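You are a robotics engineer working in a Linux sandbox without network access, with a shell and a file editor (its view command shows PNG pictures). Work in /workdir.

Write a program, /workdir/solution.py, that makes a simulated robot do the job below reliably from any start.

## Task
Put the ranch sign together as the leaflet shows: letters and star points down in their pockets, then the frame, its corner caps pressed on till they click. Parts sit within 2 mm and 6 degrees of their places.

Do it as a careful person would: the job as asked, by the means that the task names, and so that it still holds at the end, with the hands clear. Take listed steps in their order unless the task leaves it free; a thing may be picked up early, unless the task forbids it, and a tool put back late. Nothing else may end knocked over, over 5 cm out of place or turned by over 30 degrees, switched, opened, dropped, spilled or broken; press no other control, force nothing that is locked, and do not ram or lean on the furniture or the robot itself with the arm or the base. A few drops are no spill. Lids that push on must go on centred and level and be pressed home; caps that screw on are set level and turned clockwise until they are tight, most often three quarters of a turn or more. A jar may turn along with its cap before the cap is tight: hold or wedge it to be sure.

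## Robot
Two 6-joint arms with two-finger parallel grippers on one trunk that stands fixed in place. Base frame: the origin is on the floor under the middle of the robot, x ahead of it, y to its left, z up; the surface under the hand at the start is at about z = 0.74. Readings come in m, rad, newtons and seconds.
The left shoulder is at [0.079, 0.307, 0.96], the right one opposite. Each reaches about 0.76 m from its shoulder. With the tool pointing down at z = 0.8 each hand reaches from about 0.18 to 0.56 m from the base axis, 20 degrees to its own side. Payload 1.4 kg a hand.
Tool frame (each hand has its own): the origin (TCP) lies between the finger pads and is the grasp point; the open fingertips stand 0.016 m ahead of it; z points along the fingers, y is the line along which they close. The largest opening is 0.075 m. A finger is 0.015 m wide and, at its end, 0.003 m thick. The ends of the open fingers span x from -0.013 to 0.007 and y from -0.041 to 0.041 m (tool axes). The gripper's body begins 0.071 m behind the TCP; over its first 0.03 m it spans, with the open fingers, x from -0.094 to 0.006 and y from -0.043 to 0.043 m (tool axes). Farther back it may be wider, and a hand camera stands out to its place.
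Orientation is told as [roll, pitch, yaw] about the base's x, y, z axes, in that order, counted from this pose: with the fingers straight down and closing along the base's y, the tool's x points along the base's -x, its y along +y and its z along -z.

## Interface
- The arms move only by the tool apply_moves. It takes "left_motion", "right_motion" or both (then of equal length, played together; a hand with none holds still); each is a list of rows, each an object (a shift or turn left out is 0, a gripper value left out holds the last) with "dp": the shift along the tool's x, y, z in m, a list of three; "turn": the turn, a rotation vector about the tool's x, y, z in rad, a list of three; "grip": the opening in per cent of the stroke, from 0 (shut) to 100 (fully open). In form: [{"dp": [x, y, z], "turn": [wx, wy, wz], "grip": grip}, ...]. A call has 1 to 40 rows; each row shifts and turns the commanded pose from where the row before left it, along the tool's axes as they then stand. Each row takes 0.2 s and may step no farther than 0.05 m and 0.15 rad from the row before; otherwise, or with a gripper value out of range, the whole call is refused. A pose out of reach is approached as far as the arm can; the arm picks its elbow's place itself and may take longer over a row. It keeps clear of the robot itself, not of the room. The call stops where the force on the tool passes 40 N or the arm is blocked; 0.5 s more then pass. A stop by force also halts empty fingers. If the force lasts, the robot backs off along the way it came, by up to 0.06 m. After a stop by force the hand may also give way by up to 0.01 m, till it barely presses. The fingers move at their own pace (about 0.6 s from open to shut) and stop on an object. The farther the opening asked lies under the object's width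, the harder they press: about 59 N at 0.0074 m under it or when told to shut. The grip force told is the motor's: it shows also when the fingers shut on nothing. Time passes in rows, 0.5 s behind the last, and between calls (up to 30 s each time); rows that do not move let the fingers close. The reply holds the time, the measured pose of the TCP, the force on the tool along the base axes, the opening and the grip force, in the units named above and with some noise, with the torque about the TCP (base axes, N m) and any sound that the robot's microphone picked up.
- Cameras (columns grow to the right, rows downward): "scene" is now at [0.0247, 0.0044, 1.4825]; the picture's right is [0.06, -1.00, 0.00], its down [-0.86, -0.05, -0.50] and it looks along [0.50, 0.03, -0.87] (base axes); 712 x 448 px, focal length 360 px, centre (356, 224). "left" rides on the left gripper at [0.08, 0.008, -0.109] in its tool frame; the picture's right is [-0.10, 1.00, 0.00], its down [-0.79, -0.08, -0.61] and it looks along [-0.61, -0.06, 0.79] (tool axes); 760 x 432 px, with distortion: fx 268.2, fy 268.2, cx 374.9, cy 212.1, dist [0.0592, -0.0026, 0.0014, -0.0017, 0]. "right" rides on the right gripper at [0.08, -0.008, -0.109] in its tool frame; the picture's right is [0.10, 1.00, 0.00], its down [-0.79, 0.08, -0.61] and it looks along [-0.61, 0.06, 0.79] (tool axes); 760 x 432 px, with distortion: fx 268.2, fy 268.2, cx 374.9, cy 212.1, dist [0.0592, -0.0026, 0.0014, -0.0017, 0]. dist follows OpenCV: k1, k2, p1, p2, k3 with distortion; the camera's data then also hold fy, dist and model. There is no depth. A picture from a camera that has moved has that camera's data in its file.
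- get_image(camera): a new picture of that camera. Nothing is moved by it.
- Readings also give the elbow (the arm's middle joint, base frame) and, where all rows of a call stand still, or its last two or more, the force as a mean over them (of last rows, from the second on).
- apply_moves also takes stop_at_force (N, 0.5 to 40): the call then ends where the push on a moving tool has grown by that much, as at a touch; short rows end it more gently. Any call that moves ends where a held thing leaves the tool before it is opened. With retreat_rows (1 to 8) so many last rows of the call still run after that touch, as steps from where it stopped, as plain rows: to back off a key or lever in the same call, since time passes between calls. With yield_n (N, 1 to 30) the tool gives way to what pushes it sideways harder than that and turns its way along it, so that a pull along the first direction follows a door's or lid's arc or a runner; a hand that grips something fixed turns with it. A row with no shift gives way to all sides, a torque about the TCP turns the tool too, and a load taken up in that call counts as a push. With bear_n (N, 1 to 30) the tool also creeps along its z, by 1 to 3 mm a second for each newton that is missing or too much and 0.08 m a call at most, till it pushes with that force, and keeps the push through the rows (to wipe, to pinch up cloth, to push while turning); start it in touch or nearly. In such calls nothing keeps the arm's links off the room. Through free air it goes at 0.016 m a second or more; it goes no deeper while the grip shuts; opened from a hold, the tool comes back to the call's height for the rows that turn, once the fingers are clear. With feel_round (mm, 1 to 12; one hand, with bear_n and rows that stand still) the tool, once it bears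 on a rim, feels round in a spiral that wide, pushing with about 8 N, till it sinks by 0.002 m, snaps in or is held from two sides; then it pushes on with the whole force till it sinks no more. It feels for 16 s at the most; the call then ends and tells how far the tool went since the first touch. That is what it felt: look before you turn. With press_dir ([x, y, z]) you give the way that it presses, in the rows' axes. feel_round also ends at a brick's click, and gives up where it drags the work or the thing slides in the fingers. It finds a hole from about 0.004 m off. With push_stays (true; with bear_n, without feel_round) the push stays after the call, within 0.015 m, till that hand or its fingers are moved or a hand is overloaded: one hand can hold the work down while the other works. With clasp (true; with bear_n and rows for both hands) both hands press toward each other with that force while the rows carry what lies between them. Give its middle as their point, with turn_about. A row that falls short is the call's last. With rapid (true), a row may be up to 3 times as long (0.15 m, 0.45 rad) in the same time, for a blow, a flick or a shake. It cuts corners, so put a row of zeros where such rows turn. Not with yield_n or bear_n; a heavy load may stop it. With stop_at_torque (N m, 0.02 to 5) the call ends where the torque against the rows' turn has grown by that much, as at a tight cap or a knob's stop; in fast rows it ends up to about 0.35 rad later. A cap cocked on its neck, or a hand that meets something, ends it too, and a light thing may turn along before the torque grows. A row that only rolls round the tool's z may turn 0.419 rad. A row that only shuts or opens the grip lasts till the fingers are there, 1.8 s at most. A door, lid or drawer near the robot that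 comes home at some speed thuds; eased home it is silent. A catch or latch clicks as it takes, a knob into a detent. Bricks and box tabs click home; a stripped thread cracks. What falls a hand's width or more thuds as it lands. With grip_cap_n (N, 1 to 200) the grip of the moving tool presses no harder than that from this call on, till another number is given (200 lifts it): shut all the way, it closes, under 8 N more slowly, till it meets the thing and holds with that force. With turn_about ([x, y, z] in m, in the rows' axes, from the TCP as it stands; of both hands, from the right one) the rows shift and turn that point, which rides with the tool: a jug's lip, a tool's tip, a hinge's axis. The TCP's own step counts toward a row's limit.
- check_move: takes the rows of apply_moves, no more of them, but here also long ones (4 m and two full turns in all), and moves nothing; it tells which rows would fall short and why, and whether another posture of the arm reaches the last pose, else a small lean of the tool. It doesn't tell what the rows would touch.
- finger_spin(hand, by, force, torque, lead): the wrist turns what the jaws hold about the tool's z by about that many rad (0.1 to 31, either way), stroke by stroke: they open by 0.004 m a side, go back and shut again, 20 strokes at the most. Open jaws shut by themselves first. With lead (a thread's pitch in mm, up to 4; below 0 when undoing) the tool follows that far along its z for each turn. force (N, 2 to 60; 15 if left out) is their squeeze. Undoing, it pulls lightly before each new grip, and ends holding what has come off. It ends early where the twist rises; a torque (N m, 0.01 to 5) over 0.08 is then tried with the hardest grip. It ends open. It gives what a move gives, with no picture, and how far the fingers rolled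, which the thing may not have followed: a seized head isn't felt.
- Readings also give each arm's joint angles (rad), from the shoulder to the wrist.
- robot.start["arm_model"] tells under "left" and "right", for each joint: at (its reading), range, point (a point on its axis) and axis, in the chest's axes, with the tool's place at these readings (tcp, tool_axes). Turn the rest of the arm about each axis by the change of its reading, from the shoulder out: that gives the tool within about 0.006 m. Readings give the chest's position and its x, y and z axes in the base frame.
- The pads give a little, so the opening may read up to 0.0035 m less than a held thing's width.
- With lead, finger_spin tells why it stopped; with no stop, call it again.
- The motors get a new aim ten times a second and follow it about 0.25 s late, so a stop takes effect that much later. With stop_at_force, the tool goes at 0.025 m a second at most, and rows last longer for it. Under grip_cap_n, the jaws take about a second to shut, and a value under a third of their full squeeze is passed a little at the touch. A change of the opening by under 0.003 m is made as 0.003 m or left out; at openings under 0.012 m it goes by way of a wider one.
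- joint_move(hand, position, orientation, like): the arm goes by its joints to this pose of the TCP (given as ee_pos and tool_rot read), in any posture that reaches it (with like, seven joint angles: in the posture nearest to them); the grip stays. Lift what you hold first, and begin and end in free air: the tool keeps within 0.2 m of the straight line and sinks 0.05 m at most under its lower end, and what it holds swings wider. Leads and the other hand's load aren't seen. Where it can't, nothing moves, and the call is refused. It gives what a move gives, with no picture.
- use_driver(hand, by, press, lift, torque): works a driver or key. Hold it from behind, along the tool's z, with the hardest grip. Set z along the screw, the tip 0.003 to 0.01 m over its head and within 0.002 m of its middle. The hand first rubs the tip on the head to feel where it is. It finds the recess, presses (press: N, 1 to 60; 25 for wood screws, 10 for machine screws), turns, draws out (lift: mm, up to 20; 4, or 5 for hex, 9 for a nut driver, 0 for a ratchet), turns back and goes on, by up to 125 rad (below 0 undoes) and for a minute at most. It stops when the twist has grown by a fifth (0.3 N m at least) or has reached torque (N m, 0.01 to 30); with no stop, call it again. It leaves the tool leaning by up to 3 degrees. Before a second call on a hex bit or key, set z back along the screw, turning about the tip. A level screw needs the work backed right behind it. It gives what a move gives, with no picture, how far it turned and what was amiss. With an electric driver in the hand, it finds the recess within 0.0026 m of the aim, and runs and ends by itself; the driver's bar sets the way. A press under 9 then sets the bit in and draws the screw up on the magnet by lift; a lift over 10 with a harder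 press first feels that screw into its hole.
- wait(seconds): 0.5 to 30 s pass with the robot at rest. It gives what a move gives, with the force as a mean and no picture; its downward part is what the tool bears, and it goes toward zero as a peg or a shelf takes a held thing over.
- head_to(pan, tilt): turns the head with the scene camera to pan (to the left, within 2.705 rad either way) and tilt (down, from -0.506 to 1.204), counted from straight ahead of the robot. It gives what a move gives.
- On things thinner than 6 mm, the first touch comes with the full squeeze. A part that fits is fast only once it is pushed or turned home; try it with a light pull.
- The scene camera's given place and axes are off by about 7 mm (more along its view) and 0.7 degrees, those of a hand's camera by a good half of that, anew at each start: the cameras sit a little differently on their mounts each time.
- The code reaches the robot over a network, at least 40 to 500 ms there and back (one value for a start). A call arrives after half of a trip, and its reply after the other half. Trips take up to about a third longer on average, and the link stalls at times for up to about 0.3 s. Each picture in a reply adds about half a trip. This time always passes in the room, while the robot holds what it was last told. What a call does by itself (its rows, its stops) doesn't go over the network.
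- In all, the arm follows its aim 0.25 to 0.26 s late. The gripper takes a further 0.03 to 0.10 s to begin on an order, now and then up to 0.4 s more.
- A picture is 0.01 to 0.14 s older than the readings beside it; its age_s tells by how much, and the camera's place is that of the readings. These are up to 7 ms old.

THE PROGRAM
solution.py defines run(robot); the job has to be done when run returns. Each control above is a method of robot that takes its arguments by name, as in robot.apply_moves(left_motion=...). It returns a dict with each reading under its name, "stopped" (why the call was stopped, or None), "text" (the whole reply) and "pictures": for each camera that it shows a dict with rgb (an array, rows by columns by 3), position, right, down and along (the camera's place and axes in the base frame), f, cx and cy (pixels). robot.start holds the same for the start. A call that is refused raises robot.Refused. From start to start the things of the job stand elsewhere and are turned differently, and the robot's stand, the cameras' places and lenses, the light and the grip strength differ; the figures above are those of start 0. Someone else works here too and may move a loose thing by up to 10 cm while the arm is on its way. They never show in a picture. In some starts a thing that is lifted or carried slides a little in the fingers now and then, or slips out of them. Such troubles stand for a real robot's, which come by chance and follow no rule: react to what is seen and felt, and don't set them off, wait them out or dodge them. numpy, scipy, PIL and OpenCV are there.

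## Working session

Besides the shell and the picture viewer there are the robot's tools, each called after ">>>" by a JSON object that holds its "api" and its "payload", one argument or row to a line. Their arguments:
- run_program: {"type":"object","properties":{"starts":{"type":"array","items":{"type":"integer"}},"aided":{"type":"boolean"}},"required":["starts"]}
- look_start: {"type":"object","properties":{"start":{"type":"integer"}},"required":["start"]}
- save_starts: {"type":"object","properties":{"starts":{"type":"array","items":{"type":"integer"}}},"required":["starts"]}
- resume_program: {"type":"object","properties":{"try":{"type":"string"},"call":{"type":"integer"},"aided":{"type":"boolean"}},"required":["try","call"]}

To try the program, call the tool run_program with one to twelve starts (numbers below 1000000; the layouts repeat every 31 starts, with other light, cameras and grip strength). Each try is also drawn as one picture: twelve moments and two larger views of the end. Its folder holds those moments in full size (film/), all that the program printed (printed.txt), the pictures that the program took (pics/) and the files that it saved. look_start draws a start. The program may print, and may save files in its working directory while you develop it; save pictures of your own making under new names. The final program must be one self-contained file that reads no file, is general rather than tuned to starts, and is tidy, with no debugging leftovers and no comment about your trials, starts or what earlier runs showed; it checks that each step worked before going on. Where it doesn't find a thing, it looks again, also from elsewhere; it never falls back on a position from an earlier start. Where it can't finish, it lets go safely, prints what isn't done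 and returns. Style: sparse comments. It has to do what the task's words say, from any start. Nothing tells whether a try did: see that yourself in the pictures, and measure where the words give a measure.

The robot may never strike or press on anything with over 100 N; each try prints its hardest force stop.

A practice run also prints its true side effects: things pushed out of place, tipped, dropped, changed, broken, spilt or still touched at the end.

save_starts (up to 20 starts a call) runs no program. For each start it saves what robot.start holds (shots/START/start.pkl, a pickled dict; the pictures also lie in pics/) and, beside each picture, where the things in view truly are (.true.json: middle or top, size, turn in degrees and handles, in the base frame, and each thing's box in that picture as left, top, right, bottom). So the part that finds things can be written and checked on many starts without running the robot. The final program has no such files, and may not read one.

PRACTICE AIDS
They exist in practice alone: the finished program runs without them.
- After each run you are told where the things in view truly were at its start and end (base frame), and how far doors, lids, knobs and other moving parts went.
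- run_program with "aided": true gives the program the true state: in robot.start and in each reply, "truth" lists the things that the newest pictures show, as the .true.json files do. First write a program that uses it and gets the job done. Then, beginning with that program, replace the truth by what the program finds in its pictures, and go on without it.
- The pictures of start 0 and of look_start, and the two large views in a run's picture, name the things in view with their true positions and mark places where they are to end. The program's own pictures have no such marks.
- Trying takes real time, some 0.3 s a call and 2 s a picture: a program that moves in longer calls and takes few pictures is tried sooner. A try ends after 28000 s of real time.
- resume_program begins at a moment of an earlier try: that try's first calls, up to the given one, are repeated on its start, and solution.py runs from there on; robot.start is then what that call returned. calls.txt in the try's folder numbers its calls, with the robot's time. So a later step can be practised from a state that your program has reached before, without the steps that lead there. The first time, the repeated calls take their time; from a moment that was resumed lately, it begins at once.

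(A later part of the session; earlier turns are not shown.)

```bash
cd /workdir; cat src/h_plan.py
```

```text
# ---------------------------------------------------------------- grasps

PAD = np.array([(6.3, 15.5), (-4.5, 15.5), (-17.5, 1.6), (-52, -41), (6.3, -41)])
LEANS = (-30, -15, 0, 10, 20, 28, 35, 41, 46)
RISE, WITHDRAWAL = 0.045, 0.036


def hand_points():
    """Points on the hand (tool axes), and the way each goes as the jaws open."""
    points = []
    for z in (15.5, 12, 8, 4, 0, -6, -16, -30, -45, -60):
        back = np.interp(-z, -PAD[1:4, 1], PAD[1:4, 0])
        thick = np.interp(-z, (-15.5, 12, 54), (2.8, 7.4, 25))
        points += [(x, way * thick, z, way) for x in np.linspace(back, 6.3, 6 if z > -10 else 4) for way in (-1, 1)]
        points += [(x, 0, z, way) for x in (back, 6.3) for way in (-1, 1)]
    points += [(x, y, z, 0) for x in (-94, -45, 6) for y in (-50, 0, 50) for z in (-68, -120)]
    points += [(x, y, z, 0) for x in (66, 98) for y in (-24, 0, 24) for z in (-102, -130)]
    points += [(35, y, -125, 0) for y in (-15, 15)] + [(x, y, -185, 0) for x, y in circle(48, -44, 0, 6)]
    points = np.array(points, float)
    return points[:, :3] * MM, np.outer(points[:, 3], (0, 0.5, 0))


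HAND_POINTS, HAND_OPENS = hand_points()
BULK = np.array([(x, way * y, -125) for x, y in ((98, 24), (6, 50), (-94, 50)) for way in (-1, 1)]) * MM


class Grasp:
    """A way to hold a part: the tool's pose in the part's frame, from figures in mm and degrees."""

    def __init__(self, x, y, heading, width, cost, tip, top, lean):
        self.lean, self.width, self.cost = lean * DEG, width * MM, cost + (lean / (45 if lean > 0 else 30)) ** 2
        ahead, _, up = apply(tool((0, 0, 0), 0, self.lean), np.insert(PAD, 1, 0, 1)).T
        low = up.min()
        cut = [ahead[k - 1] + (ahead[k] - ahead[k - 1]) * (h - up[k - 1]) / (up[k] - up[k - 1])
               for h in [low + 0.55 * (top - tip)] for k in range(len(up)) if (up[k] > h) != (up[k - 1] > h)]
        self.pinch = np.array([x, y, (tip + top) / 2]) * MM
        self.T = flat(x * MM, y * MM, tip * MM, heading * DEG) @ tool((-np.mean(cut) * MM, 0, -low * MM), 0, self.lean)

    def squeezed(self, seen):
        """The part's pose in the tool's frame once the pads have centred it and turned it square."""
        ideal = inv(self.T)
        point, turn = apply(seen, self.pinch), to_vec(seen @ self.T)[4]
        point[1] = apply(ideal, self.pinch)[1]
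        return pose(ry(turn) @ ideal[:3, :3], point) @ shift(*-self.pinch)


def grasp_table(pinches, tip, top, turns=(0, 180)):
    return [Grasp(x, y, heading + turn, width, cost, tip - 2.5 * (lean > 38), top, lean)
            for x, y, heading, width, cost in pinches for turn in turns for lean in LEANS]


UPRIGHTS = [(0, 0, 90, 40, 0), (14.5, 0, 0, 52, 0.6), (-14.5, 0, 0, 52, 0.6)]
GRASPS = {kind: grasp_table(pinches, 7.5, 18) for kind, pinches in zip(LETTER_KINDS, (
    [(-1, 10, 90, 38, 0.2), (-14.5, 0, 0, 52, 0.6)],
    [(-s * 1.9, -19.8, 90 + s * 15.1, 40.5, 0.3) for s in (-1, 1)],
    UPRIGHTS, [(0, 13, 90, 40, 0.4), (0, -13, 90, 40, 0.4), (0, 0, 0, 52, 0)], UPRIGHTS))}
GRASPS[STAR] = grasp_table([(-s * 1.35, -4, 90 + s * 17.4, 20.8, 0) for s in (-1, 1)], 8, 17.5)
GRASPS[SHORT] = grasp_table([(-65, 0, 0, 22, 0), (-40, 0, 0, 22, 0.5)], 6, 16, [0])
GRASPS[LONG] = grasp_table([(-110, 0, 0, 22, 0), (-85, 0, 0, 22, 0.5)], 6, 16, [0])
GRASPS[CAP] = grasp_table([(0, 0, 0, 19.8, 0)], 5.5, 12, [0])
GRASPS.update({lie: grasp_table([(0, lie.pinch, 90, np.ptp(lie.outline[:, 0]) / MM, 0)], 9.5, 17) for lie in TUMBLED})


def rolled(lie):
    """A tumbled part's pose when it is held past its balance, with its edge or the finger under it just down."""
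    R = ry(-62 * DEG)
    return pose(R, (0.012, 0, -(np.vstack([lie.shape.V, (lie.outline[:, 0].min() - 0.004, 0, 0.009)]) @ R[2]).min()))


class Entry:
    """A way into a pocket: tilted, one corner first, which then slides against its walls (mm and degrees).

    The part rises from that corner steeply in the direction across, and gently in the direction along.
    """

    def __init__(self, corner, across, along, steep=10, off=3.5):
        self.point, self.across, self.along = (np.array([*v, 0.0]) for v in (np.array(corner) * MM, across, along))
        slope = (steep * self.across + 4 * self.along) * DEG
        self.tilt, self.off = np.array([slope[1], -slope[0], 0]), off * MM
        self.hover, self.cost = self.pose(1, 1, 14, 1), 0
        self.stations = np.array([self.pose(1, 1, -1, 1), np.eye(4)])

    def pose(self, across, along, height, tilt, yaw=0.0):
        """The part's pose in its place's frame; height is the corner's, above the board's face."""
        spot = self.point + self.off * (across * self.across + along * self.along) + (0, 0, (POCKET + height) * MM)
        return to_pose(np.r_[spot, tilt * self.tilt + (0, 0, yaw * DEG)]) @ shift(*-self.point)


class Threading:
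    """A way onto a pin, for the hole whose mouth is at this point of the part (mm and degrees).

    The part comes down pitched, so that the pin's edge dips into the hole and stops it as it slides on.
    """

    def __init__(self, x, z, top, pitch, bank=0):
        self.point, self.top, self.pitch, self.bank = np.array([x, 0, z]) * MM, top * MM, pitch * DEG, bank * DEG
        self.depth, self.way = top - z if abs(bank) <= 5 else 5, np.sign(pitch)
        self.hover, self.cost = self.pose(-3.5, 0, 10, 1), abs(bank) / 4 + (abs(bank) > 5)
        self.stations = np.array([self.pose(0, 0, 0, 1), self.pose(0, 0, -self.depth, 0)])

    def pose(self, x, y, height, tilt, yaw=0.0):
        """The part's pose in its place's frame; height is the mouth's, above the pin's top."""
        spot = (self.point[0] + self.way * x * MM, y * MM, self.top + height * MM)
        return pose(rz(yaw) @ ry(-tilt * self.pitch) @ rx(self.bank), spot) @ shift(*-self.point)


def corner_entries(x, y, signs=((-1, -1), (-1, 1), (1, -1), (1, 1))):
    return [Entry((a * x, b * y), (-a, 0), (0, -b)) for a, b in signs]


BANKS = (0, 3, -3, 5, -5, 9, -9, 13, -13, 17, -17)
ENTRIES = dict(zip(LETTER_KINDS, (
    corner_entries(20, 26, [(-1, -1), (-1, 1)]) + corner_entries(18, 19, [(1, 1)]),
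    [Entry((a * x, -26 * b), (-0.966 * a, -0.26), (-0.26 * a * b, 0.966 * b))
     for a in (-1, 1) for x, b in ((21, 1), (7, -1))],
    corner_entries(20, 26, [(-1, -1), (1, 1)]), corner_entries(20, 18), corner_entries(20, 26))))
ENTRIES[STAR] = [Entry((0, -23.25), (0, 1), (0, 0), 12, 7)]
ENTRIES[SHORT] = [Threading(-103, 0, PIN_TOP, 8, bank) for bank in BANKS]
ENTRIES[LONG] = [Threading(-149, 8, PIN_TOP, 8, bank) for bank in BANKS]
ENTRIES[CAP] = [Threading(0, 0, PIN_TOP - 16, pitch) for pitch in (13, -13)]


# ---------------------------------------------------------------- routes

def room(blocks, T, opening):
    """The hand's clearance at each of these tool poses; what isn't a fingertip is held to a wider berth."""
    X = (HAND_POINTS + HAND_OPENS * np.reshape(opening, (-1, 1, 1))) @ T[:, :3, :3].transpose(0, 2, 1)
    X = X + T[:, None, :3, 3]
    gap, low, high = X[..., 2] - TABLE_Z + 0.002, X.min(1) - 0.02, X.max(1) + 0.02
    for block in blocks:
        near = ((low < (*block.corners.max(0), block.top)) & (high > (*block.corners.min(0), 0))).all(1)
        gap[near] = np.minimum(gap[near], block.gap(X[near]))
    return (gap - 0.004 * (HAND_POINTS[:, 2] < -0.02)).min(1)


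def crowding(gap):
    return np.where(gap < -0.001, np.inf, 2 * np.maximum(1 - gap / 0.004, 0) ** 2)


def strain(arm, T, spare=0.004):
    """What it costs the arm to work at these tool poses; infinite where it can't."""
    behind = (T[..., 0, :3] @ BULK.T).min(-1) + T[..., 0, 3]
    cost = np.maximum((0.21 - behind) / 0.018, 0) ** 2
    for lift in (0, 0.03):
        q, slack = arm.body.rough(shift(z=lift) @ T)
        margin = np.minimum(q - JOINT_LOW, JOINT_HIGH - q).min(-1)
        cost = cost + np.where((slack < spare) | (margin < 0.05), np.inf,
                               np.maximum(1 - slack / 0.04, 0) ** 2 + np.maximum(1 - margin / 0.25, 0) ** 2)
    return 0.75 * cost


def twins(kind, T):
    """The poses in which the part looks the same."""
    return np.array([T @ pose(rz(a)) for a in np.arange(0, 2 * np.pi - 1e-6, kind.period or 10 * DEG)])


def rim_of(kind):
    P = hull(kind.outline)
    return np.vstack([np.linspace(a, b, 2 + int(norm(b - a) / 0.012)) for a, b in zip(P, np.roll(P, 1, 0))])


class Move:
    """One carry of a part: to its place, by one of the entries, or (with no place) to a spot on the way."""

    def __init__(self, part, arm, grasp, start, end, place=None, entries=()):
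        self.part, self.arm, self.grasp, self.start, self.end = part, arm, grasp, start, end
        self.place, self.entries = place, entries


class Planner:
    """Weighs all ways to bring a part to a place, directly or set down between for another grasp."""

    RELAY, YAWS = 1.5, 18

    def __init__(self, bench, arms, part, sour):
        self.bench, self.part, self.kind, self.blocks = bench, part, part.kind, bench.blocks(part)
        self.holds = [(arm, grasp) for arm in arms for grasp in GRASPS[part.kind]]
        self.arms, self.tools = arms, np.array([grasp.T for _, grasp in self.holds])
        self.widths = np.array([grasp.width for _, grasp in self.holds])
        self.own = np.array([grasp.cost + sour[arm, grasp] for arm, grasp in self.holds])
        self.starts = twins(part.kind, part.T)
        self.taking = np.minimum(self.costs(self.starts, 0.008), self.costs(self.starts, 0.004) + 3)
        if part.kind not in TUMBLED:
            self.ends = [(place, T) for place in bench.open_places(part.kind)
                         for T in twins(part.kind, bench.goal(part.kind, place))]
            self.entering = self.entry_costs()
            self.placing = self.entering.min((1, 2))

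    def costs(self, poses, spare=None):
        """The cost of each hold with the part at each pose; with spare, also of the room round the open hand."""
        T = poses.reshape(-1, 4, 4) @ self.tools[:, None]
        cost = np.vstack([strain(arm, half) for arm, half in zip(self.arms, np.split(T, len(self.arms)))])
        if spare is not None:
            h, k = np.nonzero(np.isfinite(cost))
            cost[h, k] += crowding(room(self.blocks, T[h, k], self.widths[h] + spare))
        return cost.reshape(-1, *poses.shape[:-2])

    def entry_costs(self):
        entries, placed = ENTRIES[self.kind], self.bench.placed(self.kind)
        poses = np.array([[T @ entry.stations for entry in entries] for _, T in self.ends])
        cost = np.maximum(self.costs(poses[:, :, 0], 0), self.costs(poses[:, :, 1], 0.003))
        cost += np.array([entry.cost for entry in entries])
        cost += np.array([(grasp.lean / (32 * DEG)) ** 2 for _, grasp in self.holds])[:, None, None]
        if self.kind is STAR and placed:
            cost += np.array([2.0 * all((place + k) % 5 not in placed for k in (-1, 1)) for place, _ in self.ends])[:, None]
        return cost

    def spots(self):
        """Poses on bare table or board, and how unhandy each is."""
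        B, cell = self.bench.board, 0.002
        free = np.zeros((500, 700), np.uint8)

        def cells(X):
            return np.round(outline_at(X, inv(B)) / cell + (350, 250)).astype(np.int32)

        def paint(corners, value):
            cv2.fillConvexPoly(free, cells(corners), value)

        for outline, value in ((TABLE, 1), (box(0.179, 0.133), 0), (box(0.160, 0.114), 1)):
            paint(outline_at(outline, B), value)
        for kind in LETTER_KINDS + [STAR]:
            for T in kind.places:
                paint(hull(outline_at(kind.outline, B @ T)), 0)
        for block in self.blocks[2:]:
            paint(block.corners, 0)
        paint(box(0.21, 1), 0)
        free = cv2.distanceTransform(free, cv2.DIST_L2, 3) * cell
        grid = np.mgrid[-380:381:40, -180:141:40].reshape(2, -1).T * MM
        middles = [xy for xy in outline_at(grid, B) if free[tuple(cells(xy)[::-1])] > 0.025]
        turns = np.array([pose(rz(yaw_of(B) + 2 * np.pi * k / self.YAWS)) for k in range(self.YAWS)])
        poses = np.array([shift(*xy, self.bench.floor(xy)) @ turns for xy in middles])
        at = cells(rim_of(self.kind) @ poses[..., :2, :2].swapaxes(-1, -2) + poses[..., None, :2, 3])
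        gap = free[at[..., 1].clip(0, 499), at[..., 0].clip(0, 699)].min(-1)
        away = np.linalg.norm(poses[..., :2, 3] - B[:2, 3], axis=-1)
        murky = (self.kind.whole is CAP) & (poses[..., 2, 3] > TABLE_Z)
        return poses, np.where(gap < 0.012, np.inf, 2 * np.maximum(1 - gap / 0.028, 0) ** 2 + 2 * away + 3 * murky)

    def refuge(self, first, attitude=np.eye(4)):
        """The best hold, given a first cost for each, and the pose to let the part go in with it; or None."""
        poses, unhandy = self.spots()
        far = np.min([np.linalg.norm((poses[..., :3, 3] - arm.body.shoulder)[..., :2], axis=-1) for arm in self.arms], 0)
        poses = poses @ attitude
        cost = self.costs(poses) + unhandy + 30 * np.maximum(np.abs(far - 0.38) - 0.06, 0) + first[:, None, None]
        order = np.argsort(cost, None)[:np.isfinite(cost).sum()]
        for k in range(0, min(len(order), 6000), 300):
            h, spot, yaw = np.unravel_index(order[k:k + 300], cost.shape)
            T = poses[spot, yaw] @ self.tools[h]
            clear = T.copy()
            clear[:, :2, 3] += WITHDRAWAL * poses[spot, yaw][:, :2, 2]
            gaps = np.minimum(*(room(self.blocks, U, self.widths[h] + 0.008) for U in (T, clear)))
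            total = cost[h, spot, yaw] + crowding(gaps)
            if np.isfinite(total.min()):
                return h[total.argmin()], poses[spot, yaw][total.argmin()]

    def relay(self):
        """The cheapest start of a route by way of one or two spots: (cost, hold, spot's pose)."""
        poses, unhandy = self.spots()
        cost = self.costs(poses) + unhandy / 2
        checked, copies = np.zeros(cost.shape, bool), round(2 * np.pi / self.kind.period) if self.kind.period else self.YAWS
        first = self.own + self.taking.min(1) + self.RELAY

        def onward(rest):
            best = (cost + (self.own + rest)[:, None, None]).min(0)
            return np.tile(best.reshape(len(poses), copies, -1).min(1), copies)

        for _ in range(30):
            twice = (cost + onward(self.placing)).min((1, 2)) + 2 * self.RELAY
            total = cost + onward(np.minimum(self.placing, twice)) + first[:, None, None]
            h, spot, yaw = np.unravel_index(total.argmin(), total.shape)
            if checked[h, spot, yaw] or not np.isfinite(total[h, spot, yaw]):
                break
            hs, yaws = np.nonzero(np.isfinite(cost[:, spot]))
            cost[hs, spot, yaws] += crowding(room(self.blocks, poses[spot, yaws] @ self.tools[hs], self.widths[hs] + 0.008))
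            checked[:, spot] = True
        return total[h, spot, yaw] if checked[h, spot, yaw] else np.inf, h, poses[spot, yaw]

    def move(self, hold, *end):
        return Move(self.part, *self.holds[hold], self.starts[self.taking[hold].argmin()], *end)

    def best(self):
        self.total = 0  #DEV
        if self.kind in TUMBLED:
            way = self.refuge(self.own + self.taking.min(1), rolled(self.kind))
            return way and self.move(*way)
        if not np.isfinite(self.taking.min() + self.placing.min()):
            return None
        direct = self.own + self.taking.min(1) + self.placing
        h = direct.argmin()
        self.total = direct[h]  #DEV
        if direct[h] > (self.own + self.taking.min(1)).min() + (self.own + self.placing).min() + self.RELAY + 0.3:
            cost, hold, spot = self.relay()
            if cost < direct[h]:
                self.total = cost  #DEV
                return self.move(hold, spot)
        if not np.isfinite(direct[h]):
            return None
        k = self.entering[h].min(1).argmin()
        costs = self.entering[h, k]
        entries = [ENTRIES[self.kind][e] for e in np.argsort(costs) if costs[e] < costs.min() + 0.6]
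        place, end = self.ends[k]
        return self.move(h, end, place, entries)


def hidden(blocks, arm, T, point):
    """Whether something tall stands between the hand's camera and a point."""
    X = np.linspace((T @ arm.body.lens)[:3, 3], point, 16)
    return any(block.gap(X).min() < 0.004 for block in blocks if block.top > CEILING)


class Drag:
    """A stroke that draws a part along, with the back of a shut fingertip laid over its far edge."""

    WEDGE = 9.4 * DEG

    def __init__(self, part, arm, heading, length, lean, side, beyond):
        self.part, self.arm, self.out, self.stroke = part, arm, rz(heading)[:, 0], shift(*-length * rz(heading)[:, 0])
        kind, slope = part.kind, np.tan(np.pi / 2 - lean - self.WEDGE)
        ridges = np.linspace(*kind.shape.V[kind.shape.edges[:, :2].T], 17).reshape(-1, 3)
        ahead, aside, up = ((ridges - kind.hub) @ part.T[:3, :3].T @ rz(heading)).T
        k = np.argmax(up + slope * ahead - 0.08 * np.abs(aside))
        self.touch, self.point = ridges[k], np.array([-1.4, 2.8 * side, 15.5]) * MM
        self.hand = tool(beyond * (self.out - (0, 0, slope)), heading + side * np.pi / 2, 0, -side * lean) @ shift(*-self.point)
        bearing = self.touch - np.outer((0.4, 0.5, 0.6, 0.75), up[k] * self.out @ part.T[:3, :3])
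        tips = (Block(kind.outline, 0).beside(bearing) > 0).sum()
        self.cost = (lean / (35 * DEG)) ** 2 + (aside[k] / 0.008) ** 2 + 2 * tips + 600 * (0.006 - beyond)

    @property
    def start(self):
        return shift(*apply(self.part.T, self.touch)) @ self.hand


def best_drag(bench, arms, part):
    """The stroke that best brings a part within reach and into the open, or None."""
    blocks, ways, middle = bench.blocks(part), [], part.T[:3, 3]
    rim, table = np.insert(rim_of(part.kind), 2, 0.002, 1), Block(outline_at(TABLE, bench.board), 0)
    for heading, length in product(np.arange(0, 360, 10) * DEG, (0.05, 0.028)):
        path = np.array([shift(*-s * rz(heading)[:, 0]) for s in np.linspace(0, length, 5)])
        X = np.array([apply(T @ part.T, rim) for T in path])
        gaps = np.min([block.gap(X).min(1) for block in blocks if block.top > middle[2]], 0)
        if gaps.min() < min(gaps[0], 0.002) - MM or table.beside(X[-1]).max() > -0.01:
            continue
        if len({bench.floor(apply(T, middle)) for T in path}) > 1:
            continue
        for arm in arms:
            way = (middle - arm.body.shoulder)[:2]
            if way @ rz(heading)[:2, 0] < norm(way) - max(2 * (0.78 - norm(way)), 0.1):
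                continue
            far = norm((apply(path[-1], middle) - arm.body.shoulder)[:2])
            cost = 3 * max(1 - gaps[-1] / 0.025, 0) ** 2 + 100 * max(far - 0.5, 0) + 20 * (0.05 - length)
            for lean, side, beyond in product(np.array([30, 40, 47, 52, 56, 60, 63, 66]) * DEG, (-1, 1), (0.006, 0.0035)):
                drag = Drag(part, arm, heading, length, lean, side, beyond)
                effort = strain(arm, path @ drag.start, 0.001).max()
                if np.isfinite(effort):
                    ways.append((cost + effort + drag.cost + crowding(room(blocks, path @ drag.start, 0).min())
                                 + 2 * hidden(blocks, arm, drag.start, middle), drag))
    cost, drag = min(ways, key=lambda way: way[0], default=(np.inf, None))
    return drag if np.isfinite(cost) else None


def viewpoint(bench, arms, busy, point, used=()):
    """An arm and a tool pose from which its camera looks aslant at a point, not from the sides used before."""
    ways, blocks = [], bench.blocks()
    for arm, turn, lean, back in product(arms, (0, 0.8, -0.8), (0, 20, 35, 45, 55), (0.075, 0.125)):
        way = point - arm.body.shoulder
        T = tool(point, np.arctan2(way[1], way[0]) + turn, lean * DEG) @ shift(0.02, 0, -back)
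        cost = strain(arm, T) + crowding(room(blocks, T[None], STROKE)[0] - 0.01) + 4 * hidden(blocks, arm, T, point)
        cost += abs(turn) + abs(lean - 20) / 30 + 25 * back + 3 * (arm is not busy)
        ways.append((cost + 4 * any(norm(to_vec(inv(T) @ U)[3:]) < 0.6 for U in used), arm, T))
    cost, arm, T = min(ways, key=lambda way: way[0])
    if not np.isfinite(cost):
        raise Trouble("no hand gets a view of the part")
    return arm, T
```

```bash
cd /workdir; cat src/f_bench.py src/c_parts.py
```

```text
# ---------------------------------------------------------------- what lies where

class Part:
    """A part is sure once a hand has seen or set it close by, and doubted while it may have tumbled."""

    def __init__(self, kind, T):
        self.kind, self.T, self.shown, self.place = kind, T, T, None
        self.sure, self.doubted = False, False

    @property
    def shape(self):
        return self.kind.shape if self.place is None else self.kind.sunk


def alike(a, b):
    return a.kind.whole is b.kind.whole and norm((a.T - b.T)[:2, 3]) < 0.015


def outline_at(outline, T):
    return outline @ T[:2, :2].T + T[:2, 3]


class Block:
    """A convex obstacle with upright sides, under a level top and perhaps a slope (normal, offset)."""

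    def __init__(self, corners, top, slope=None, give=0.0):
        P = self.corners = hull(np.array(corners, float))
        n = (np.roll(P, -1, 0) - P)[:, ::-1] * (1, -1)
        self.normals = n / np.linalg.norm(n, axis=1, keepdims=True)
        self.offsets, self.top, self.slope = (self.normals * P).sum(1) - give, top, slope

    def beside(self, X):
        return (X[..., :2] @ self.normals.T - self.offsets).max(-1)

    def gap(self, X):
        gap = np.maximum(self.beside(X), X[..., 2] - self.top)
        return gap if self.slope is None else np.maximum(gap, X @ self.slope[0] - self.slope[1])


def level(T, z=None):
    return flat(T[0, 3], T[1, 3], T[2, 3] if z is None else z, yaw_of(T))


class Bench:
    """The board and the parts, in a frame that the board defines and that is close to the base frame."""

    def __init__(self, board):
        self.board, self.parts, self.others, self.leaflet, self.ruled_out = board, [], [], None, []

    def goal(self, kind, place):
        return self.board @ kind.places[place]

    def placed(self, kind):
        return {p.place: p for p in self.parts if p.kind is kind and p.place is not None}

    def loose(self, kinds=KINDS):
        return [p for p in self.parts if p.kind.whole in kinds and p.place is None]

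    def open_places(self, kind):
        return [k for k in range(len(kind.places)) if k not in self.placed(kind)]

    def lacking(self, kinds):
        return [kind for kind in kinds for _ in self.open_places(kind)]

    def floor(self, xy):
        u, v = np.abs(apply(inv(self.board), (xy[0], xy[1], 0))[:2])
        tops = [p.T[2, 3] + p.kind.height for p in self.parts if p.place is not None and p.kind in RAILS
                and (np.abs(apply(inv(p.T), (xy[0], xy[1], 0))[:2]) < p.kind.outline.max(0)).all()]
        return max(tops + [FACE_Z if u < 0.160 and v < 0.114 else TABLE_Z])

    def blocks(self, without=None):
        B = self.board
        blocks = [Block(outline_at(box(179, 133) * MM, B), FACE_Z - 0.008),
                  Block(outline_at(box(160, 114) * MM, B), FACE_Z - 0.001),
                  Block(box(0.165, 0.43), 0.895),
                  Block(outline_at(box(0.1, 1) + (0.76, 0), B), 2.0)]
        blocks += [Block(outline_at(circle(4, x, y, 8) * MM, B), FACE_Z + PIN_TOP * MM) for x, y in PINS]
        blocks += [Block(outline_at(p.kind.outline, p.T), p.T[2, 3] + min(p.kind.height, 0.018),
                         give=0.002 * (p.place is not None)) for p in self.parts if p is not without]
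        return blocks + self.others + [self.leaflet] * bool(self.leaflet)

    def scenery(self, camera, without=None):
        """Shapes in painting order as (shape, pose in the camera's frame, part); True stands for the board."""
        eye, back = camera[:3, 3], inv(camera)
        rank = {SHORT: 1, LONG: 2, CAP: 4}
        rows = [(-1, 0, BOARD, self.board, True)]
        rows += [(0 if p.place is None else rank.get(p.kind, 0), -norm(p.T[:3, 3] - eye), p.shape, p.T, p)
                 for p in self.parts if p is not without]
        for x, y in PINS:
            foot = 16 if int(y < 0) in self.placed(LONG) else 8 if int(x < 0) in self.placed(SHORT) else 0
            rows.append((3, 0, PIN[foot], self.board @ shift(x * MM, y * MM), True))
        return [(shape, back @ T, owner) for _, _, shape, T, owner in sorted(rows, key=lambda r: r[:2])]


class Sight:
    """A picture of a hand's camera, with all that is expected in it."""

    def __init__(self, bench, arm):
        self.bench, self.arm, self.body = bench, arm, arm.body
        self.view = arm.picture()
        self.hand = [gripper_shape(outlines, arm.sign, arm.width) for outlines in (FINGERS, PALM)]
        keep_sight(self)  #DEV

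    def expected(self, camera):
        arm, hand = self.arm, inv(self.body.mount())
        rows = self.bench.scenery(camera, arm.held) + [(self.hand[0], hand, arm)]
        if arm.held:
            rows.append((arm.held.shape, hand @ arm.grasp, arm.held))
        return [r for r in rows + [(self.hand[1], hand, arm)]
                if r[2] is arm or self.view.inside(self.view.project(apply(r[1], r[0].V)), -150).any()]

    def fit(self, owners, frame, cov, reaches, gap=2.0, camera=None):
        rows = self.expected(self.body.camera() if camera is None else camera)
        moving = [k for k, r in enumerate(rows) if any(r[2] is o for o in owners)]
        if not moving:
            return Fit(frame)
        return self.view.fit([r[:2] for r in rows], moving, frame, cov, reaches, gap)

    def own_hand(self):
        """Learns where the lens sits from the gripper's outline."""
        body, hand = self.body, inv(self.body.mount())
        fit = self.view.fit([(shape, hand) for shape in self.hand], [0, 1], np.eye(4),
                            spread(2.5, 2.5, 4, 0.3, 0.3, 0.3), (24, 10, 3, 2))
        if fit.share > 0.5:
            seen = body.mount()
            noise = fit.cov + np.diag(spread(0.2, 0.2, 0.4, 0.06, 0.06, 0.06) ** 2)
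            body.learn(lambda z: inv(body.mount(z)) @ seen, fit.T, noise)
        return fit.share > 0.5

    def board(self, tries=2):
        """Finds the board and learns from it where the arm is."""
        body, board = self.body, self.bench.board

        def seen(z):
            return inv(body.camera(z)) @ board

        cov = 2 * body.doubt(seen) + np.diag(spread(0.5, 0.5, 0.5, 0.1, 0.1, 0.1) ** 2)
        root, rng, best = np.linalg.cholesky(cov), np.random.default_rng(1), Fit(None)
        owners = [True] + [p for p in self.bench.parts if p.place is not None]
        unsure = np.sqrt(np.trace(cov[:3, :3])) > 0.008
        for k in range(tries):
            frame = seen(body.z) @ to_pose(0.6 * (k > 0) * root @ rng.standard_normal(6))
            reaches = (40, 20, 8, 3, 2) if unsure else (20, 8, 3, 2) if k else (8, 3, 2)
            fit = self.fit(owners, frame, cov * (1 + 3 * (k > 0)), reaches, 4.0, board @ inv(frame))
            if fit.share > best.share and fit.count > 80:
                best = fit
            if best.share > 0.55:
                break
        before = body.hand(body.q)  #DEV
        found = best.share > 0.42 or best.share > 0.33 and best.count > 450
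        if found:
            body.learn(seen, best.T, 2 * best.cov)
        note('b%.2f/%d' % (best.share, best.count), *(('d%.1f' % (1e3 * norm((body.hand(body.q) - before)[:3, 3])),) if best.count else ()), end=' ')  #DEV
        return found

    def lying(self, part):
        """Finds the marked part, and learns where it lies."""
        body = self.body

        def seen(z):
            return inv(body.camera(z)) @ body.marked(z)

        part.T, frame = body.marked(), seen(body.z)
        cov = 2 * body.doubt(seen) + np.diag(spread(0.7, 0.7, 0.7, 0.3, 0.3, 0.5 * bool(part.kind.period) + 0.01) ** 2)
        loose = 2 * np.sqrt(cov[:2, :2].trace() / 2 + cov[5, 5] * part.kind.radius ** 2 / 4)
        reach = int(np.clip(loose * self.view.f / max(frame[2, 3], 0.1), 8, 36))
        fit = self.fit([part], frame, cov, (reach, 8, 3, 2)[int(reach < 12):])
        if fit.share > 0.4:
            ray = inv(frame)[:3, 3]
            noise = 2 * fit.cov + np.diag(spread(0.3, 0.3, 0.3, 2, 2, 0.5) ** 2)
            noise[:3, :3] += np.outer(ray, ray) * 0.025 ** 2
            body.learn(seen, fit.T, noise)
        note('p%.2f/%d' % (fit.share, fit.count), mmdeg(inv(part.T) @ body.marked())[[0, 1, 5]], end=' ')  #DEV
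        part.T = body.marked()
        return fit.share > 0.4

    def recognise(self, part):
        """Tries each way that the part may lie or lean, and takes on the one that shows best."""
        camera, whole, floor = self.body.camera(), part.kind.whole, self.bench.floor(part.T[:2, 3])
        step, turn = (np.pi, 2) if whole in RAILS else (30 * DEG, 12)

        def attempt(kind, T, lift, tilt):
            part.kind, part.T = kind, T
            sigma = spread(5, 5, lift, tilt, tilt / (1 + 3 * (whole in RAILS)), turn if kind.period else 0.01)
            fit = self.fit([part], inv(camera) @ T, sigma, (20, 8, 3, 2))
            return fit.share * fit.count / (fit.count + 15), kind, camera @ fit.T

        start = level(part.T, floor)
        tries = [attempt(kind, start @ pose(rz(yaw)), 2, 1.5) for kind in [whole] + TUMBLED if kind.whole is whole
                 for yaw in np.arange(0, kind.period or 1e-6, step)]
        tries.sort(key=lambda row: -row[0])
        score, kind, T = tries[0]
        T = level(T, floor)
        note('r', [(round(s, 2), ([whole] + TUMBLED).index(k)) for s, k, _ in tries[:4]], end=' ')  #DEV
        if score < 0.66:
            leaning = max((attempt(k, shift(z=up) @ U, 5, 12) for _, k, U in tries[:4] for up in (0, 0.008)), key=lambda row: row[0])
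            note('lean %.2f' % leaning[0], round(tilt_of(leaning[2]) / DEG), end=' ')  #DEV
            if leaning[0] > score + 0.08:
                score, kind, T = leaning
        part.kind, part.T = kind, T
        return score > 0.42

    def in_hand(self):
        """Finds the held part between the pads, where it was taken or where it has slid to."""
        arm, mount = self.arm, self.body.mount()
        fits, arm.grasp = [], arm.taken
        for sigma, reaches in ((spread(1.5, 0.5, 1.5, 0.7, 2, 1), (8, 3, 2)), (spread(6, 1, 6, 2, 10, 3), (24, 8, 3, 2))):
            fits.append(self.fit([arm.held], inv(mount) @ arm.taken, carried(sigma, arm.taken), reaches))
            if fits[0].share > 0.65:
                break
        slid = fits[-1].share > fits[0].share + 0.1
        fit = fits[int(slid)]
        note('h' + '|'.join('%.2f' % f.share for f in fits), mmdeg(mount @ fit.T @ inv(arm.taken)), end=' ')  #DEV
        if fit.share > 0.25:
            arm.grasp = mount @ fit.T
            if slid:
                arm.taken = arm.grasp

    def rise(self, part):
        """How far the part's highest corner stands above its place, and the pose in which it shows."""
        kind, camera = part.kind, self.body.camera()
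        frame, half = inv(camera) @ part.T, np.abs(kind.outline).max(0)
        sigma = np.r_[0.0004, 0.0004, 0.003, np.minimum(0.003 / half[::-1], 0.07), 0.0004 / kind.radius]
        fit = self.fit([part], frame, sigma, (8, 3, 2))
        rise = apply(inv(frame) @ fit.T, np.insert(kind.outline, 2, 0, 1))[:, 2].max()
        note('s%.2f/%d rise %.1f' % (fit.share, fit.count, rise * 1e3), end=' ')  #DEV
        return (rise, camera @ fit.T) if fit.share > (0.35 if kind in RAILS else 0.52) else (np.inf, part.T)


# ---------------------------------------------------------------- the kit (mm; x right and y up on the sign)

TABLE_Z, FACE_Z = 0.74, 0.7575
POCKET, PIN_TOP = 4.4, 24.5
PINS = box(149, 103)
LETTERS = {
    "R": ([(-20, -26), (-9, -26), (-9, -6), (-2, -6), (7.5, -26), (20, -26), (10, -4.2), (18, 2), (18, 19),
           (11, 26), (-20, 26)], [[(-9, 4.6), (7.2, 4.6), (7.2, 15.8), (-9, 15.8)]]),
    "A": ([(-21, -26), (-9.7, -26), (-7, -16), (7, -16), (9.7, -26), (21, -26), (7, 26), (-7, 26)],
          [[(-4.7, -6.4), (4.7, -6.4), (0.8, 9), (-0.8, 9)]]),
    "N": ([(-20, -26), (-9, -26), (-9, 2), (-7, 2), (8, -26), (20, -26), (20, 26), (9, 26), (9, -2), (7, -2),
           (-8, 26), (-20, 26)], []),
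    "C": ([(-20, -18), (-12, -26), (12, -26), (20, -18), (20, -8), (9, -8), (9, -15), (-9, -15), (-9, 15),
           (9, 15), (9, 8), (20, 8), (20, 18), (12, 26), (-12, 26), (-20, 18)], []),
    "H": ([(-20, -26), (-9, -26), (-9, -5.5), (9, -5.5), (9, -26), (20, -26), (20, 26), (9, 26), (9, 5.5),
           (-9, 5.5), (-9, 26), (-20, 26)], []),
}
KITE = np.array([(0, -23.25), (10.85, -8.1), (1.05, 23.5), (-1.05, 23.5), (-10.85, -8.1)])
KITE_POCKET = np.array([(0, -23.6), (11.13, -8.05), (0, 27.1), (-11.13, -8.05)])
WOOD, WOOD_SIDE, BORE, IRON = (235, 175, 100), (130, 85, 40), (70, 40, 20), (50, 48, 46)


def grown(outline, by):
    P = np.array(outline, float)
    n = (np.roll(P, -1, 0) - P)[:, ::-1] * (1, -1)
    n /= np.linalg.norm(n, axis=1, keepdims=True)
    m = np.roll(n, 1, 0)
    return P + by * (n + m) / (1 + (n * m).sum(1, keepdims=True))


def letter_shape(name, foot):
    return Shape().prism(LETTERS[name][0], foot, 18, (235, 220, 185), (125, 95, 55), 0, LETTERS[name][1])


def star_shape(foot):
    s = Shape()
    low, high, apex = s.ring(KITE, foot), s.ring(KITE, 17.5), s.ring([(0, -8.2)], 22.8)[0]
    s.band(low, high, (120, 30, 25), 0)
    for k in range(len(KITE)):
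        s.face([[high[k - 1], high[k], apex]], (190, 55, 45), 1)
    return s


def rail_shape(half, lap_on_top):
    s, holes = Shape(), [circle(4.4, x) for x in (11 - half, half - 11)]
    for z, layer in ((0, 0), (8, 2)):
        if (z > 0) == lap_on_top:
            s.prism(box(half, 11), z, z + 8, WOOD, WOOD_SIDE, layer, holes, None, BORE)
        else:
            s.prism(box(half - 22.3, 11), z, z + 8, WOOD, WOOD_SIDE, layer)
    return s


class Kind:
    """A sort of part. Its frame lies in the middle of its underside; period is its symmetry about z."""

    def __init__(self, name, shape, outline, height, period, places=(), sunk=None):
        self.name, self.shape, self.period, self.whole = name, shape.done(), period, self
        self.sunk = sunk.done() if sunk else self.shape
        self.outline, self.height = np.array(outline, float) * MM, height * MM
        self.radius = np.linalg.norm(self.outline, axis=1).max()
        self.places = [flat(x * MM, y * MM, z * MM, yaw) for x, y, z, yaw in places]
        moments = cv2.moments(np.float32(outline))
        self.hub = np.array([moments["m10"], moments["m01"], 0]) / moments["m00"] * MM


def hull(points):
    return points[cv2.convexHull(np.float32(points), returnPoints=False)[:, 0]]


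def tumbled(kind, down, onward, pinch, period=2 * np.pi):
    """The part lying with the side down underneath. Rolled over toward its -x, it gets to lie on the side onward."""
    z = -np.array(down) / norm(down)
    y = np.cross(onward, z) / norm(np.cross(onward, z))
    R, shape = np.array([np.cross(y, z), y, z]), Shape()
    V = kind.shape.V @ R.T
    origin = np.r_[(V.min(0) + V.max(0))[:2] / 2, V[:, 2].min()]
    shape.V, shape.faces = V - origin, list(kind.shape.faces)
    shape.face([list(np.flatnonzero(kind.shape.V[:, 2] == 0)[::-1])], shape.faces[0][1], 0)
    lie = Kind(kind.name, shape, hull(shape.V[:, :2] / MM), shape.V[:, 2].max() / MM, period)
    lie.whole, lie.pinch = kind, (R @ pinch - origin / MM)[1]
    return lie


LETTER_KINDS = [Kind(name, letter_shape(name, 0), LETTERS[name][0], 18, 2 * np.pi / (1 + (name in "NH")),
                     [(51 * (k - 2), -53.62, -POCKET, 0)], letter_shape(name, POCKET))
                for k, name in enumerate(LETTERS)]
STAR = Kind("star point", star_shape(0), KITE, 23, 2 * np.pi,
            [(-27.8 * np.sin(a), 30.3 + 27.8 * np.cos(a), -POCKET, a) for a in np.arange(5) * 72 * DEG],
            star_shape(POCKET))
SHORT = Kind("short rail", rail_shape(114, False), box(114, 11), 16, np.pi,
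             [(x, 0, 0, np.pi / 2) for x in (149, -149)])
LONG = Kind("long rail", rail_shape(160, True), box(160, 11), 16, np.pi, [(0, y, 0, 0) for y in (103, -103)])
CAP = Kind("cap", Shape().lathe([(9.9, 0), (9.9, 11.7), (8.6, 13.7), (5.2, 15.5), (0.5, 16)], IRON, IRON),
           circle(10), 16, 0, [(x, y, 16, 0) for x, y in PINS])
KINDS = LETTER_KINDS + [STAR, SHORT, LONG, CAP]
RAILS = (SHORT, LONG)
TUMBLED = [tumbled(CAP, (1, 0, 0), (0, 0, -1), (0, 0, 8)), tumbled(CAP, (0, 0, 1), (1, 0, 0), (0, 0, 8), 0)]
TUMBLED += [tumbled(STAR, down, onward, (0, y, 20)) for s in (-1, 1) for down, onward, y in (
    ((0.955 * s, 0.296, 0), (0, 0, -1), -16), ((0.434 * s, 0.134, 0.891), (0.955 * s, 0.296, 0), -8.2))]


def board_shape():
    pockets = [grown(LETTERS[k.name][0], 0.27) + k.places[0][:2, 3] / MM for k in LETTER_KINDS]
    pockets += [KITE_POCKET @ T[:2, :2].T + T[:2, 3] / MM for T in STAR.places]
    s = Shape().prism(box(178.9, 132.8), -17.5, -8.4, (205, 150, 90), (120, 80, 40))
    s.face([s.ring(box(140, 95), -POCKET)], (160, 100, 55), 2)
    return s.prism(box(160, 114.2), -8.4, 0, (105, 72, 52), (40, 22, 12), 3, pockets, -POCKET).done()


def pin_shape(foot):
    return Shape().lathe([(4, foot), (4, PIN_TOP - 1), (3, PIN_TOP)], (130, 100, 55), (235, 195, 135)).done()


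BOARD, PIN = board_shape(), {foot: pin_shape(foot) for foot in (0, 8, 16)}

# The left gripper's outlines as its camera sees them (tool axes, mm), each with the way it goes as the jaws open.
PALM = [(0, [(-0.1, -39.7, -70.7), (0.5, 42.9, -70.8), (-0.5, 42.9, -79.7), (-14.3, 52.2, -83.5),
             (-13.9, 53.2, -120), (-13.8, -47.8, -120), (-17.8, -47.1, -74.1), (2.4, -35.4, -75.6)]),
        (1, [(5.7, -35, -64.8), (7.9, -32.2, -64.5), (5.9, 23.9, -63.1), (4.1, 25.3, -69.1), (-23.5, 25.5, -69),
             (-18.2, -35.6, -70.2), (7.3, -34.9, -69.6)])]
FINGERS = [(-1, [(6, -0.2, 15.6), (6.2, -2.8, 15.5), (6.6, -7.4, -12.1), (6.9, -24.7, -54.2), (7, -24.6, -62.3),
                 (-44.3, -24.6, -62.4), (-46.7, 5.2, -62.5), (-52.3, -1.9, -40.8), (-17.5, -0.2, 1.6),
                 (-4.5, 0, 15.5)]),
           (1, [(6.2, 0.1, 14.9), (-4.4, 0.1, 15.3), (-17.6, 0.1, 0.9), (-45.1, 1.9, -30.6), (-40.6, -2.4, -61.8),
                (4, 25.4, -69.2), (6.2, 23.7, -49.7), (6.7, 7.5, -12.2), (6.3, 2.7, 15.7)])]


def gripper_shape(outlines, sign, width):
    s = Shape()
    for way, line in outlines:
        P = (np.array(line) * MM + (0, way * width / 2, 0)) * (1, sign, 1)
        facing = np.cross(P, np.roll(P, -1, 0)).sum(0) @ (lens_place(sign)[:3, 3] - P.mean(0)) > 0
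        s.face([s.points(P)[::1 if facing else -1]], (52, 50, 48), 0)
    return s.done()


def lens_place(sign):
    axes = [(-0.0979 * sign, 0.9952, 0), (-0.7862, -0.0774 * sign, -0.6131), (-0.6101, -0.06 * sign, 0.7901)]
    return tidy(pose(np.array(axes).T, (0.0803, 0.0079 * sign, -0.1088)))
```

```bash
cd /workdir/dev; cat devblock.py build.py xb.py q9.py x4.py; cat ed.py
```

```text
# ================================================================ DEV ONLY
import os, sys, pickle, time, traceback
np.set_printoptions(suppress=True, precision=3, linewidth=200)
_OUT, _LOG, _SIGHTS, _STATE = None, [], [], {}
def note(*a, **k):
    print(*[str(x).replace('  ', ' ').replace('  ', ' ') if isinstance(x, np.ndarray) else x for x in a], **k, file=_OUT, flush=True)
def mmdeg(T): return (to_vec(T) / spread(1, 1, 1, 1, 1, 1)).round(1)
def mishap():
    e = sys.exc_info()[1]
    return (str(e)[:110],) if isinstance(e, Trouble) else (traceback.format_exc(),)
_RESTS = []
def keep_rest(a, n): _RESTS.append((a.side, n, a.goal.copy(), a.play.copy(), a.load.copy(), np.array([np.zeros(6) + t for t in a.trim]), a.body.q.copy(), bool(a.held), len(_LOG)))
def dev_stages(S): return [S[k] for k in _CFG.get('stages', range(5))]
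def keep_sight(s):
    b, a = s.bench, s.arm
    _SIGHTS.append(dict(n=len(_LOG), side=a.side, z=a.body.z.copy(), P=a.body.P.copy(), q=a.body.q.copy(), spot=a.body.spot, width=a.width,
                        grasp=a.grasp, taken=a.taken, held=b.parts.index(a.held) if a.held in b.parts else None, board=b.board,
                        parts=[((KINDS + TUMBLED).index(p.kind), p.T, p.place) for p in b.parts], by=sys._getframe(2).f_code.co_name))
    note('#%d' % len(_LOG), end=' ')
_NAMES = {'wooden %s letter' % k.name.lower(): k for k in LETTER_KINDS}
_NAMES.update({'star point': STAR, 'short frame rail': SHORT, 'long frame rail': LONG, 'corner cap': CAP})
def truth_of(part, goal):
    T = [t for t in _LOG[-1]['reply'].get('truth', []) if _NAMES.get(t['name']) is part.kind.whole]
    if not T: return ''
    t = min(T, key=lambda t: norm(t['centre'] - goal[:3, 3]))
    return 'TRUTH z%.3f tilt %s' % (t['centre'][2], t['tilt']) if norm(t['centre'] - goal[:3, 3]) < .04 else ''
class Logged:
    def __init__(s, robot): s.robot, s.start, s.Refused = robot, robot.start, robot.Refused
    def __getattr__(s, name):
        def f(**k):
            r = getattr(s.robot, name)(**k); c = dict(r)
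            if c.get('pictures'): c['pictures'] = {n: {a: b for a, b in p.items() if a != 'rgb'} for n, p in c['pictures'].items()}
            _LOG.append(dict(name=name, args=k, reply=c))
            if r.get('stopped'): note('STOP', r['stopped'][:150])
            if r.get('heard'): note('HEARD', r['heard'], end=' ')
            return r
        return f
_run = run
def run(robot):
    global _OUT
    _OUT, t0 = open('out.txt', 'w'), time.time()
    _modes()
    try: _run(Logged(robot))
    except Exception: traceback.print_exc(file=_OUT); print('CRASH')
    finally:
        note('\nreal', round(time.time() - t0), 'cpu', round(time.process_time()), 'clock', max(l['reply'].get('clock', 0) for l in _LOG))
        pickle.dump(dict(log=_LOG, sights=_SIGHTS, rests=_RESTS), open('log.pkl', 'wb'))
def _modes():
    if _CFG.get('until'):
        advance = Job.advance
        def limited(job, kinds):
            if job.link.now['clock'] > _CFG['until']: raise KeyError('time is up')
            advance(job, kinds)
        Job.advance = limited
    if _CFG.get('far') or _CFG.get('only'):
        ignored, loose, look = [], Bench.loose, Job.look
        def far_look(job):
            first = job.bench is None
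            look(job)
            if first and _CFG.get('only'):
                for p in job.bench.parts:
                    if min(norm(p.T[:2, 3] - xy) for xy in _CFG['only']) > .03: ignored.append(Part(p.kind, p.T))
                    else: p.doubted = True
            elif first:
                ignored.extend(Part(p.kind, p.T) for p in job.bench.parts if p.score < .68 or
                               min(norm((p.T[:3, 3] - a.body.shoulder)[:2]) for a in job.arms) < .63 or Planner(job.bench, job.arms, p, job.sour).best())
        Job.look = far_look
        Bench.loose = lambda b, kinds=KINDS: [p for p in loose(b, kinds) if kinds is KINDS or not any(alike(p, q) for q in ignored)]
        Bench.lacking = lambda b, kinds: [p.kind for p in b.loose(kinds)]
    if _CFG.get('drop'):
        fit_in, left = Job.fit_in, list(_CFG['drop'])
        def dropping(job, move):
            arm, part = move.arm, move.part
            todo = [d for d in left if d[0] == part.kind.name[:3]]
            if not todo: return fit_in(job, move)
            left.remove(todo[0])
            _, how, height = todo[0]
            if how == 'place':
                T = shift(z=height) @ move.end @ to_pose([0.004, 0.01, 0, 0.2, 0.3, 0.2])
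            else:
                planner = Planner(job.bench, job.arms, part, job.sour)
                A = shift(z=height) @ pose(ry(how * DEG) if part.kind is STAR else ry(how * DEG))
                T = planner.refuge(np.where([hold == (arm, move.grasp) for hold in planner.holds], 0, np.inf), A)
                if not T: note('NO DROP SPOT'); return fit_in(job, move)
                T = T[1]
            job.hover(arm, T)
            arm.grip(0.06)
            arm.go(shift(*(0.03 * T[:3, 2] + (0, 0, 0.02))) @ arm.at)
            arm.held = None
            raise Trouble('DROPPED ON PURPOSE')
        Job.fit_in = dropping
import glob,sys,re
src=''.join(open(f).read() for f in sorted(glob.glob('/workdir/src/*.py')))
if sys.argv[1]=='final':
    src=''.join(l for l in src.splitlines(True) if not l.rstrip().endswith('#DEV')).replace('dev_stages(STAGES)','STAGES').replace('except Trouble as trouble:  #','except Trouble:  #')
else:
    src="import os\nos.environ['OMP_NUM_THREADS']=os.environ['OPENBLAS_NUM_THREADS']='1'\n"+src+open('/workdir/dev/devblock.py').read()+'_CFG = dict(%s)\n'%(sys.argv[2] if len(sys.argv)>2 else '')
open('/workdir/solution.py','w').write(src); compile(src,'solution.py','exec'); print(len(src.splitlines()),'lines')
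# python xb.py RUN N expfile ["cfg"] : solution.py that restores the state of sight N and runs exp(job, arm, part)
import glob,sys,pickle,base64
run,n,exp=sys.argv[1],int(sys.argv[2]),sys.argv[3]
S=pickle.load(open(f'/workdir/runs/{run}/log.pkl','rb'))['sights']
s=[s for s in S if s['n']==n][0]
s={k:(v.tolist() if hasattr(v,'tolist') else v) for k,v in s.items()}; s['parts']=[(a,T.tolist(),None if p is None else int(p)) for a,T,p in s['parts']]
src=''.join(open(f).read() for f in sorted(glob.glob('/workdir/src/*.py')))
src="import os\nos.environ['OMP_NUM_THREADS']=os.environ['OPENBLAS_NUM_THREADS']='1'\n"+src+open('/workdir/dev/devblock.py').read()+'_CFG = dict(%s)\n'%(sys.argv[4] if len(sys.argv)>4 else '')
src+='_S = %r\n'%s+'''
def _run(robot):
    s = {k: np.array(v) if isinstance(v, list) and k != 'parts' else v for k, v in _S.items()}
    job = Job(robot); b = job.bench = Bench(s['board'])
    for k, T, place in s['parts']:
        p = Part((KINDS + TUMBLED)[k], np.array(T)); p.place = place; p.sure = True; b.parts.append(p)
    arm = job.busy = [a for a in job.arms if a.side == s['side']][0]; job.ready.add(arm)
    arm.body.z, arm.body.P, arm.body.spot = s['z'], s['P'], s['spot']
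    arm.grasp, arm.taken, arm.held = s['grasp'], s['taken'], None if s['held'] is None else b.parts[s['held']]
    arm.jump(shift(z=0.004) @ arm.at)
    exp(job, arm, arm.held)
def tru(part, goal, arm=None):
    T = [t for t in _LOG[-1]['reply'].get('truth', []) if _NAMES.get(t['name']) is part.kind.whole]
    return min(T, key=lambda t: norm(t['centre'] - (arm.at @ arm.grasp if arm else goal)[:3, 3])) if T else None
'''+open(exp).read()
open('/workdir/solution.py','w').write(src); compile(src,'solution.py','exec'); print('resume at',n-1)
from rp import *
import os,re
for run in [os.path.basename(p) for p in sorted(glob.glob('../runs/'+sys.argv[1]))]:
    D=data(run); txt=open(f'../runs/{run}/out.txt').read(); seen=None
    for s in D['sights']:
        if s['by']!='hover' or s['held'] is None: continue
        k=KN[s['parts'][s['held']][0]]
        if k.name[:3] not in sys.argv[2]: continue
        m=re.search(r'#%d .*'%s['n'],txt).group(0)
        if 'down' in m or (seen is not None and np.allclose(seen,s['taken'])): continue
        seen=s['taken']; S=sight(run,s['n']); S.board(); S.in_hand()
        P=np.array([(6.3,0,15.5),(-4.5,0,15.5),(-17.5,0,1.6)])*MM
        L=D['log']; g=max(i for i in range(s['n']) if L[i]['args'].get('grip_cap_n')==12); side=s['side']
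        pre=max(i for i in range(g) if L[i]['name']=='apply_moves')
        dz=[(np.array(L[i]['reply'][side+'_ee_pos'])-L[pre]['reply'][side+'_ee_pos'])*1e3 for i in (g,g+1)]
        print(run[9:],s['n'],k.name[:5],side[0],'lean %3d'%round(tilt_of(inv(s['taken'])@pose(DOWN))/DEG),'taken %.1f seen %.1f'%tuple(apply(inv(G),P)[:,2].min()*1e3 for G in (s['taken'],S.arm.grasp)),'moved',dz[0].round(1),dz[1].round(1),re.findall(r'end \[[^\]]*\]|FAIL|HOME',m)[-2:])
def exp(job, arm, part):
    now = arm.at @ arm.grasp
    goal = min((job.bench.goal(STAR, k) for k in range(5)), key=lambda T: norm(to_vec(inv(T) @ now)[3:]))
    job.hover(arm, goal @ ENTRIES[STAR][0].hover)
    g, mid = arm.grasp, arm.grasp[:3, 3]
    note('tip', apply(inv(g), np.array([(6.3, 0, 15.5), (-4.5, 0, 15.5)]) * MM) * 1e3)
    def rep(w): t = tru(part, goal, arm); note(w, mmdeg(inv(goal) @ arm.at @ g), t['centre'], t['tilt'], t['foot_top_z'], arm.reading('contact_force'))
    T = goal @ shift(0, 0.012, POCKET)
    arm.go(shift(z=0.01) @ T @ inv(g)); rep('above')
    for f in (2, 5):
        arm.work([(4, T @ inv(g), (0, 0, -f), mid)]); rep('on face')
    arm.grip(0.03); rep('open')
    for d in (0, 3, 6, 9):
        arm.work([(4, shift(z=-d * MM) @ T @ inv(g), (0, 0, -2), mid)]); rep('down %d' % d)
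def path(p): return p if p.startswith('/') else '/workdir/src/'+p+('' if p.endswith('.py') else '.py')
def sub(p,*pairs):
    p=path(p); s=open(p).read()
    for a,b in pairs:
        if s.count(a)!=1: print('!!! MISS',p,s.count(a),a[:90]); continue
        s=s.replace(a,b)
    open(p,'w').write(s)
def cut(p,a,b,new):
    p=path(p); s=open(p).read(); i=s.index(a); j=s.index(b,i+1) if b else len(s)
    open(p,'w').write(s[:i]+new+s[j:])
```

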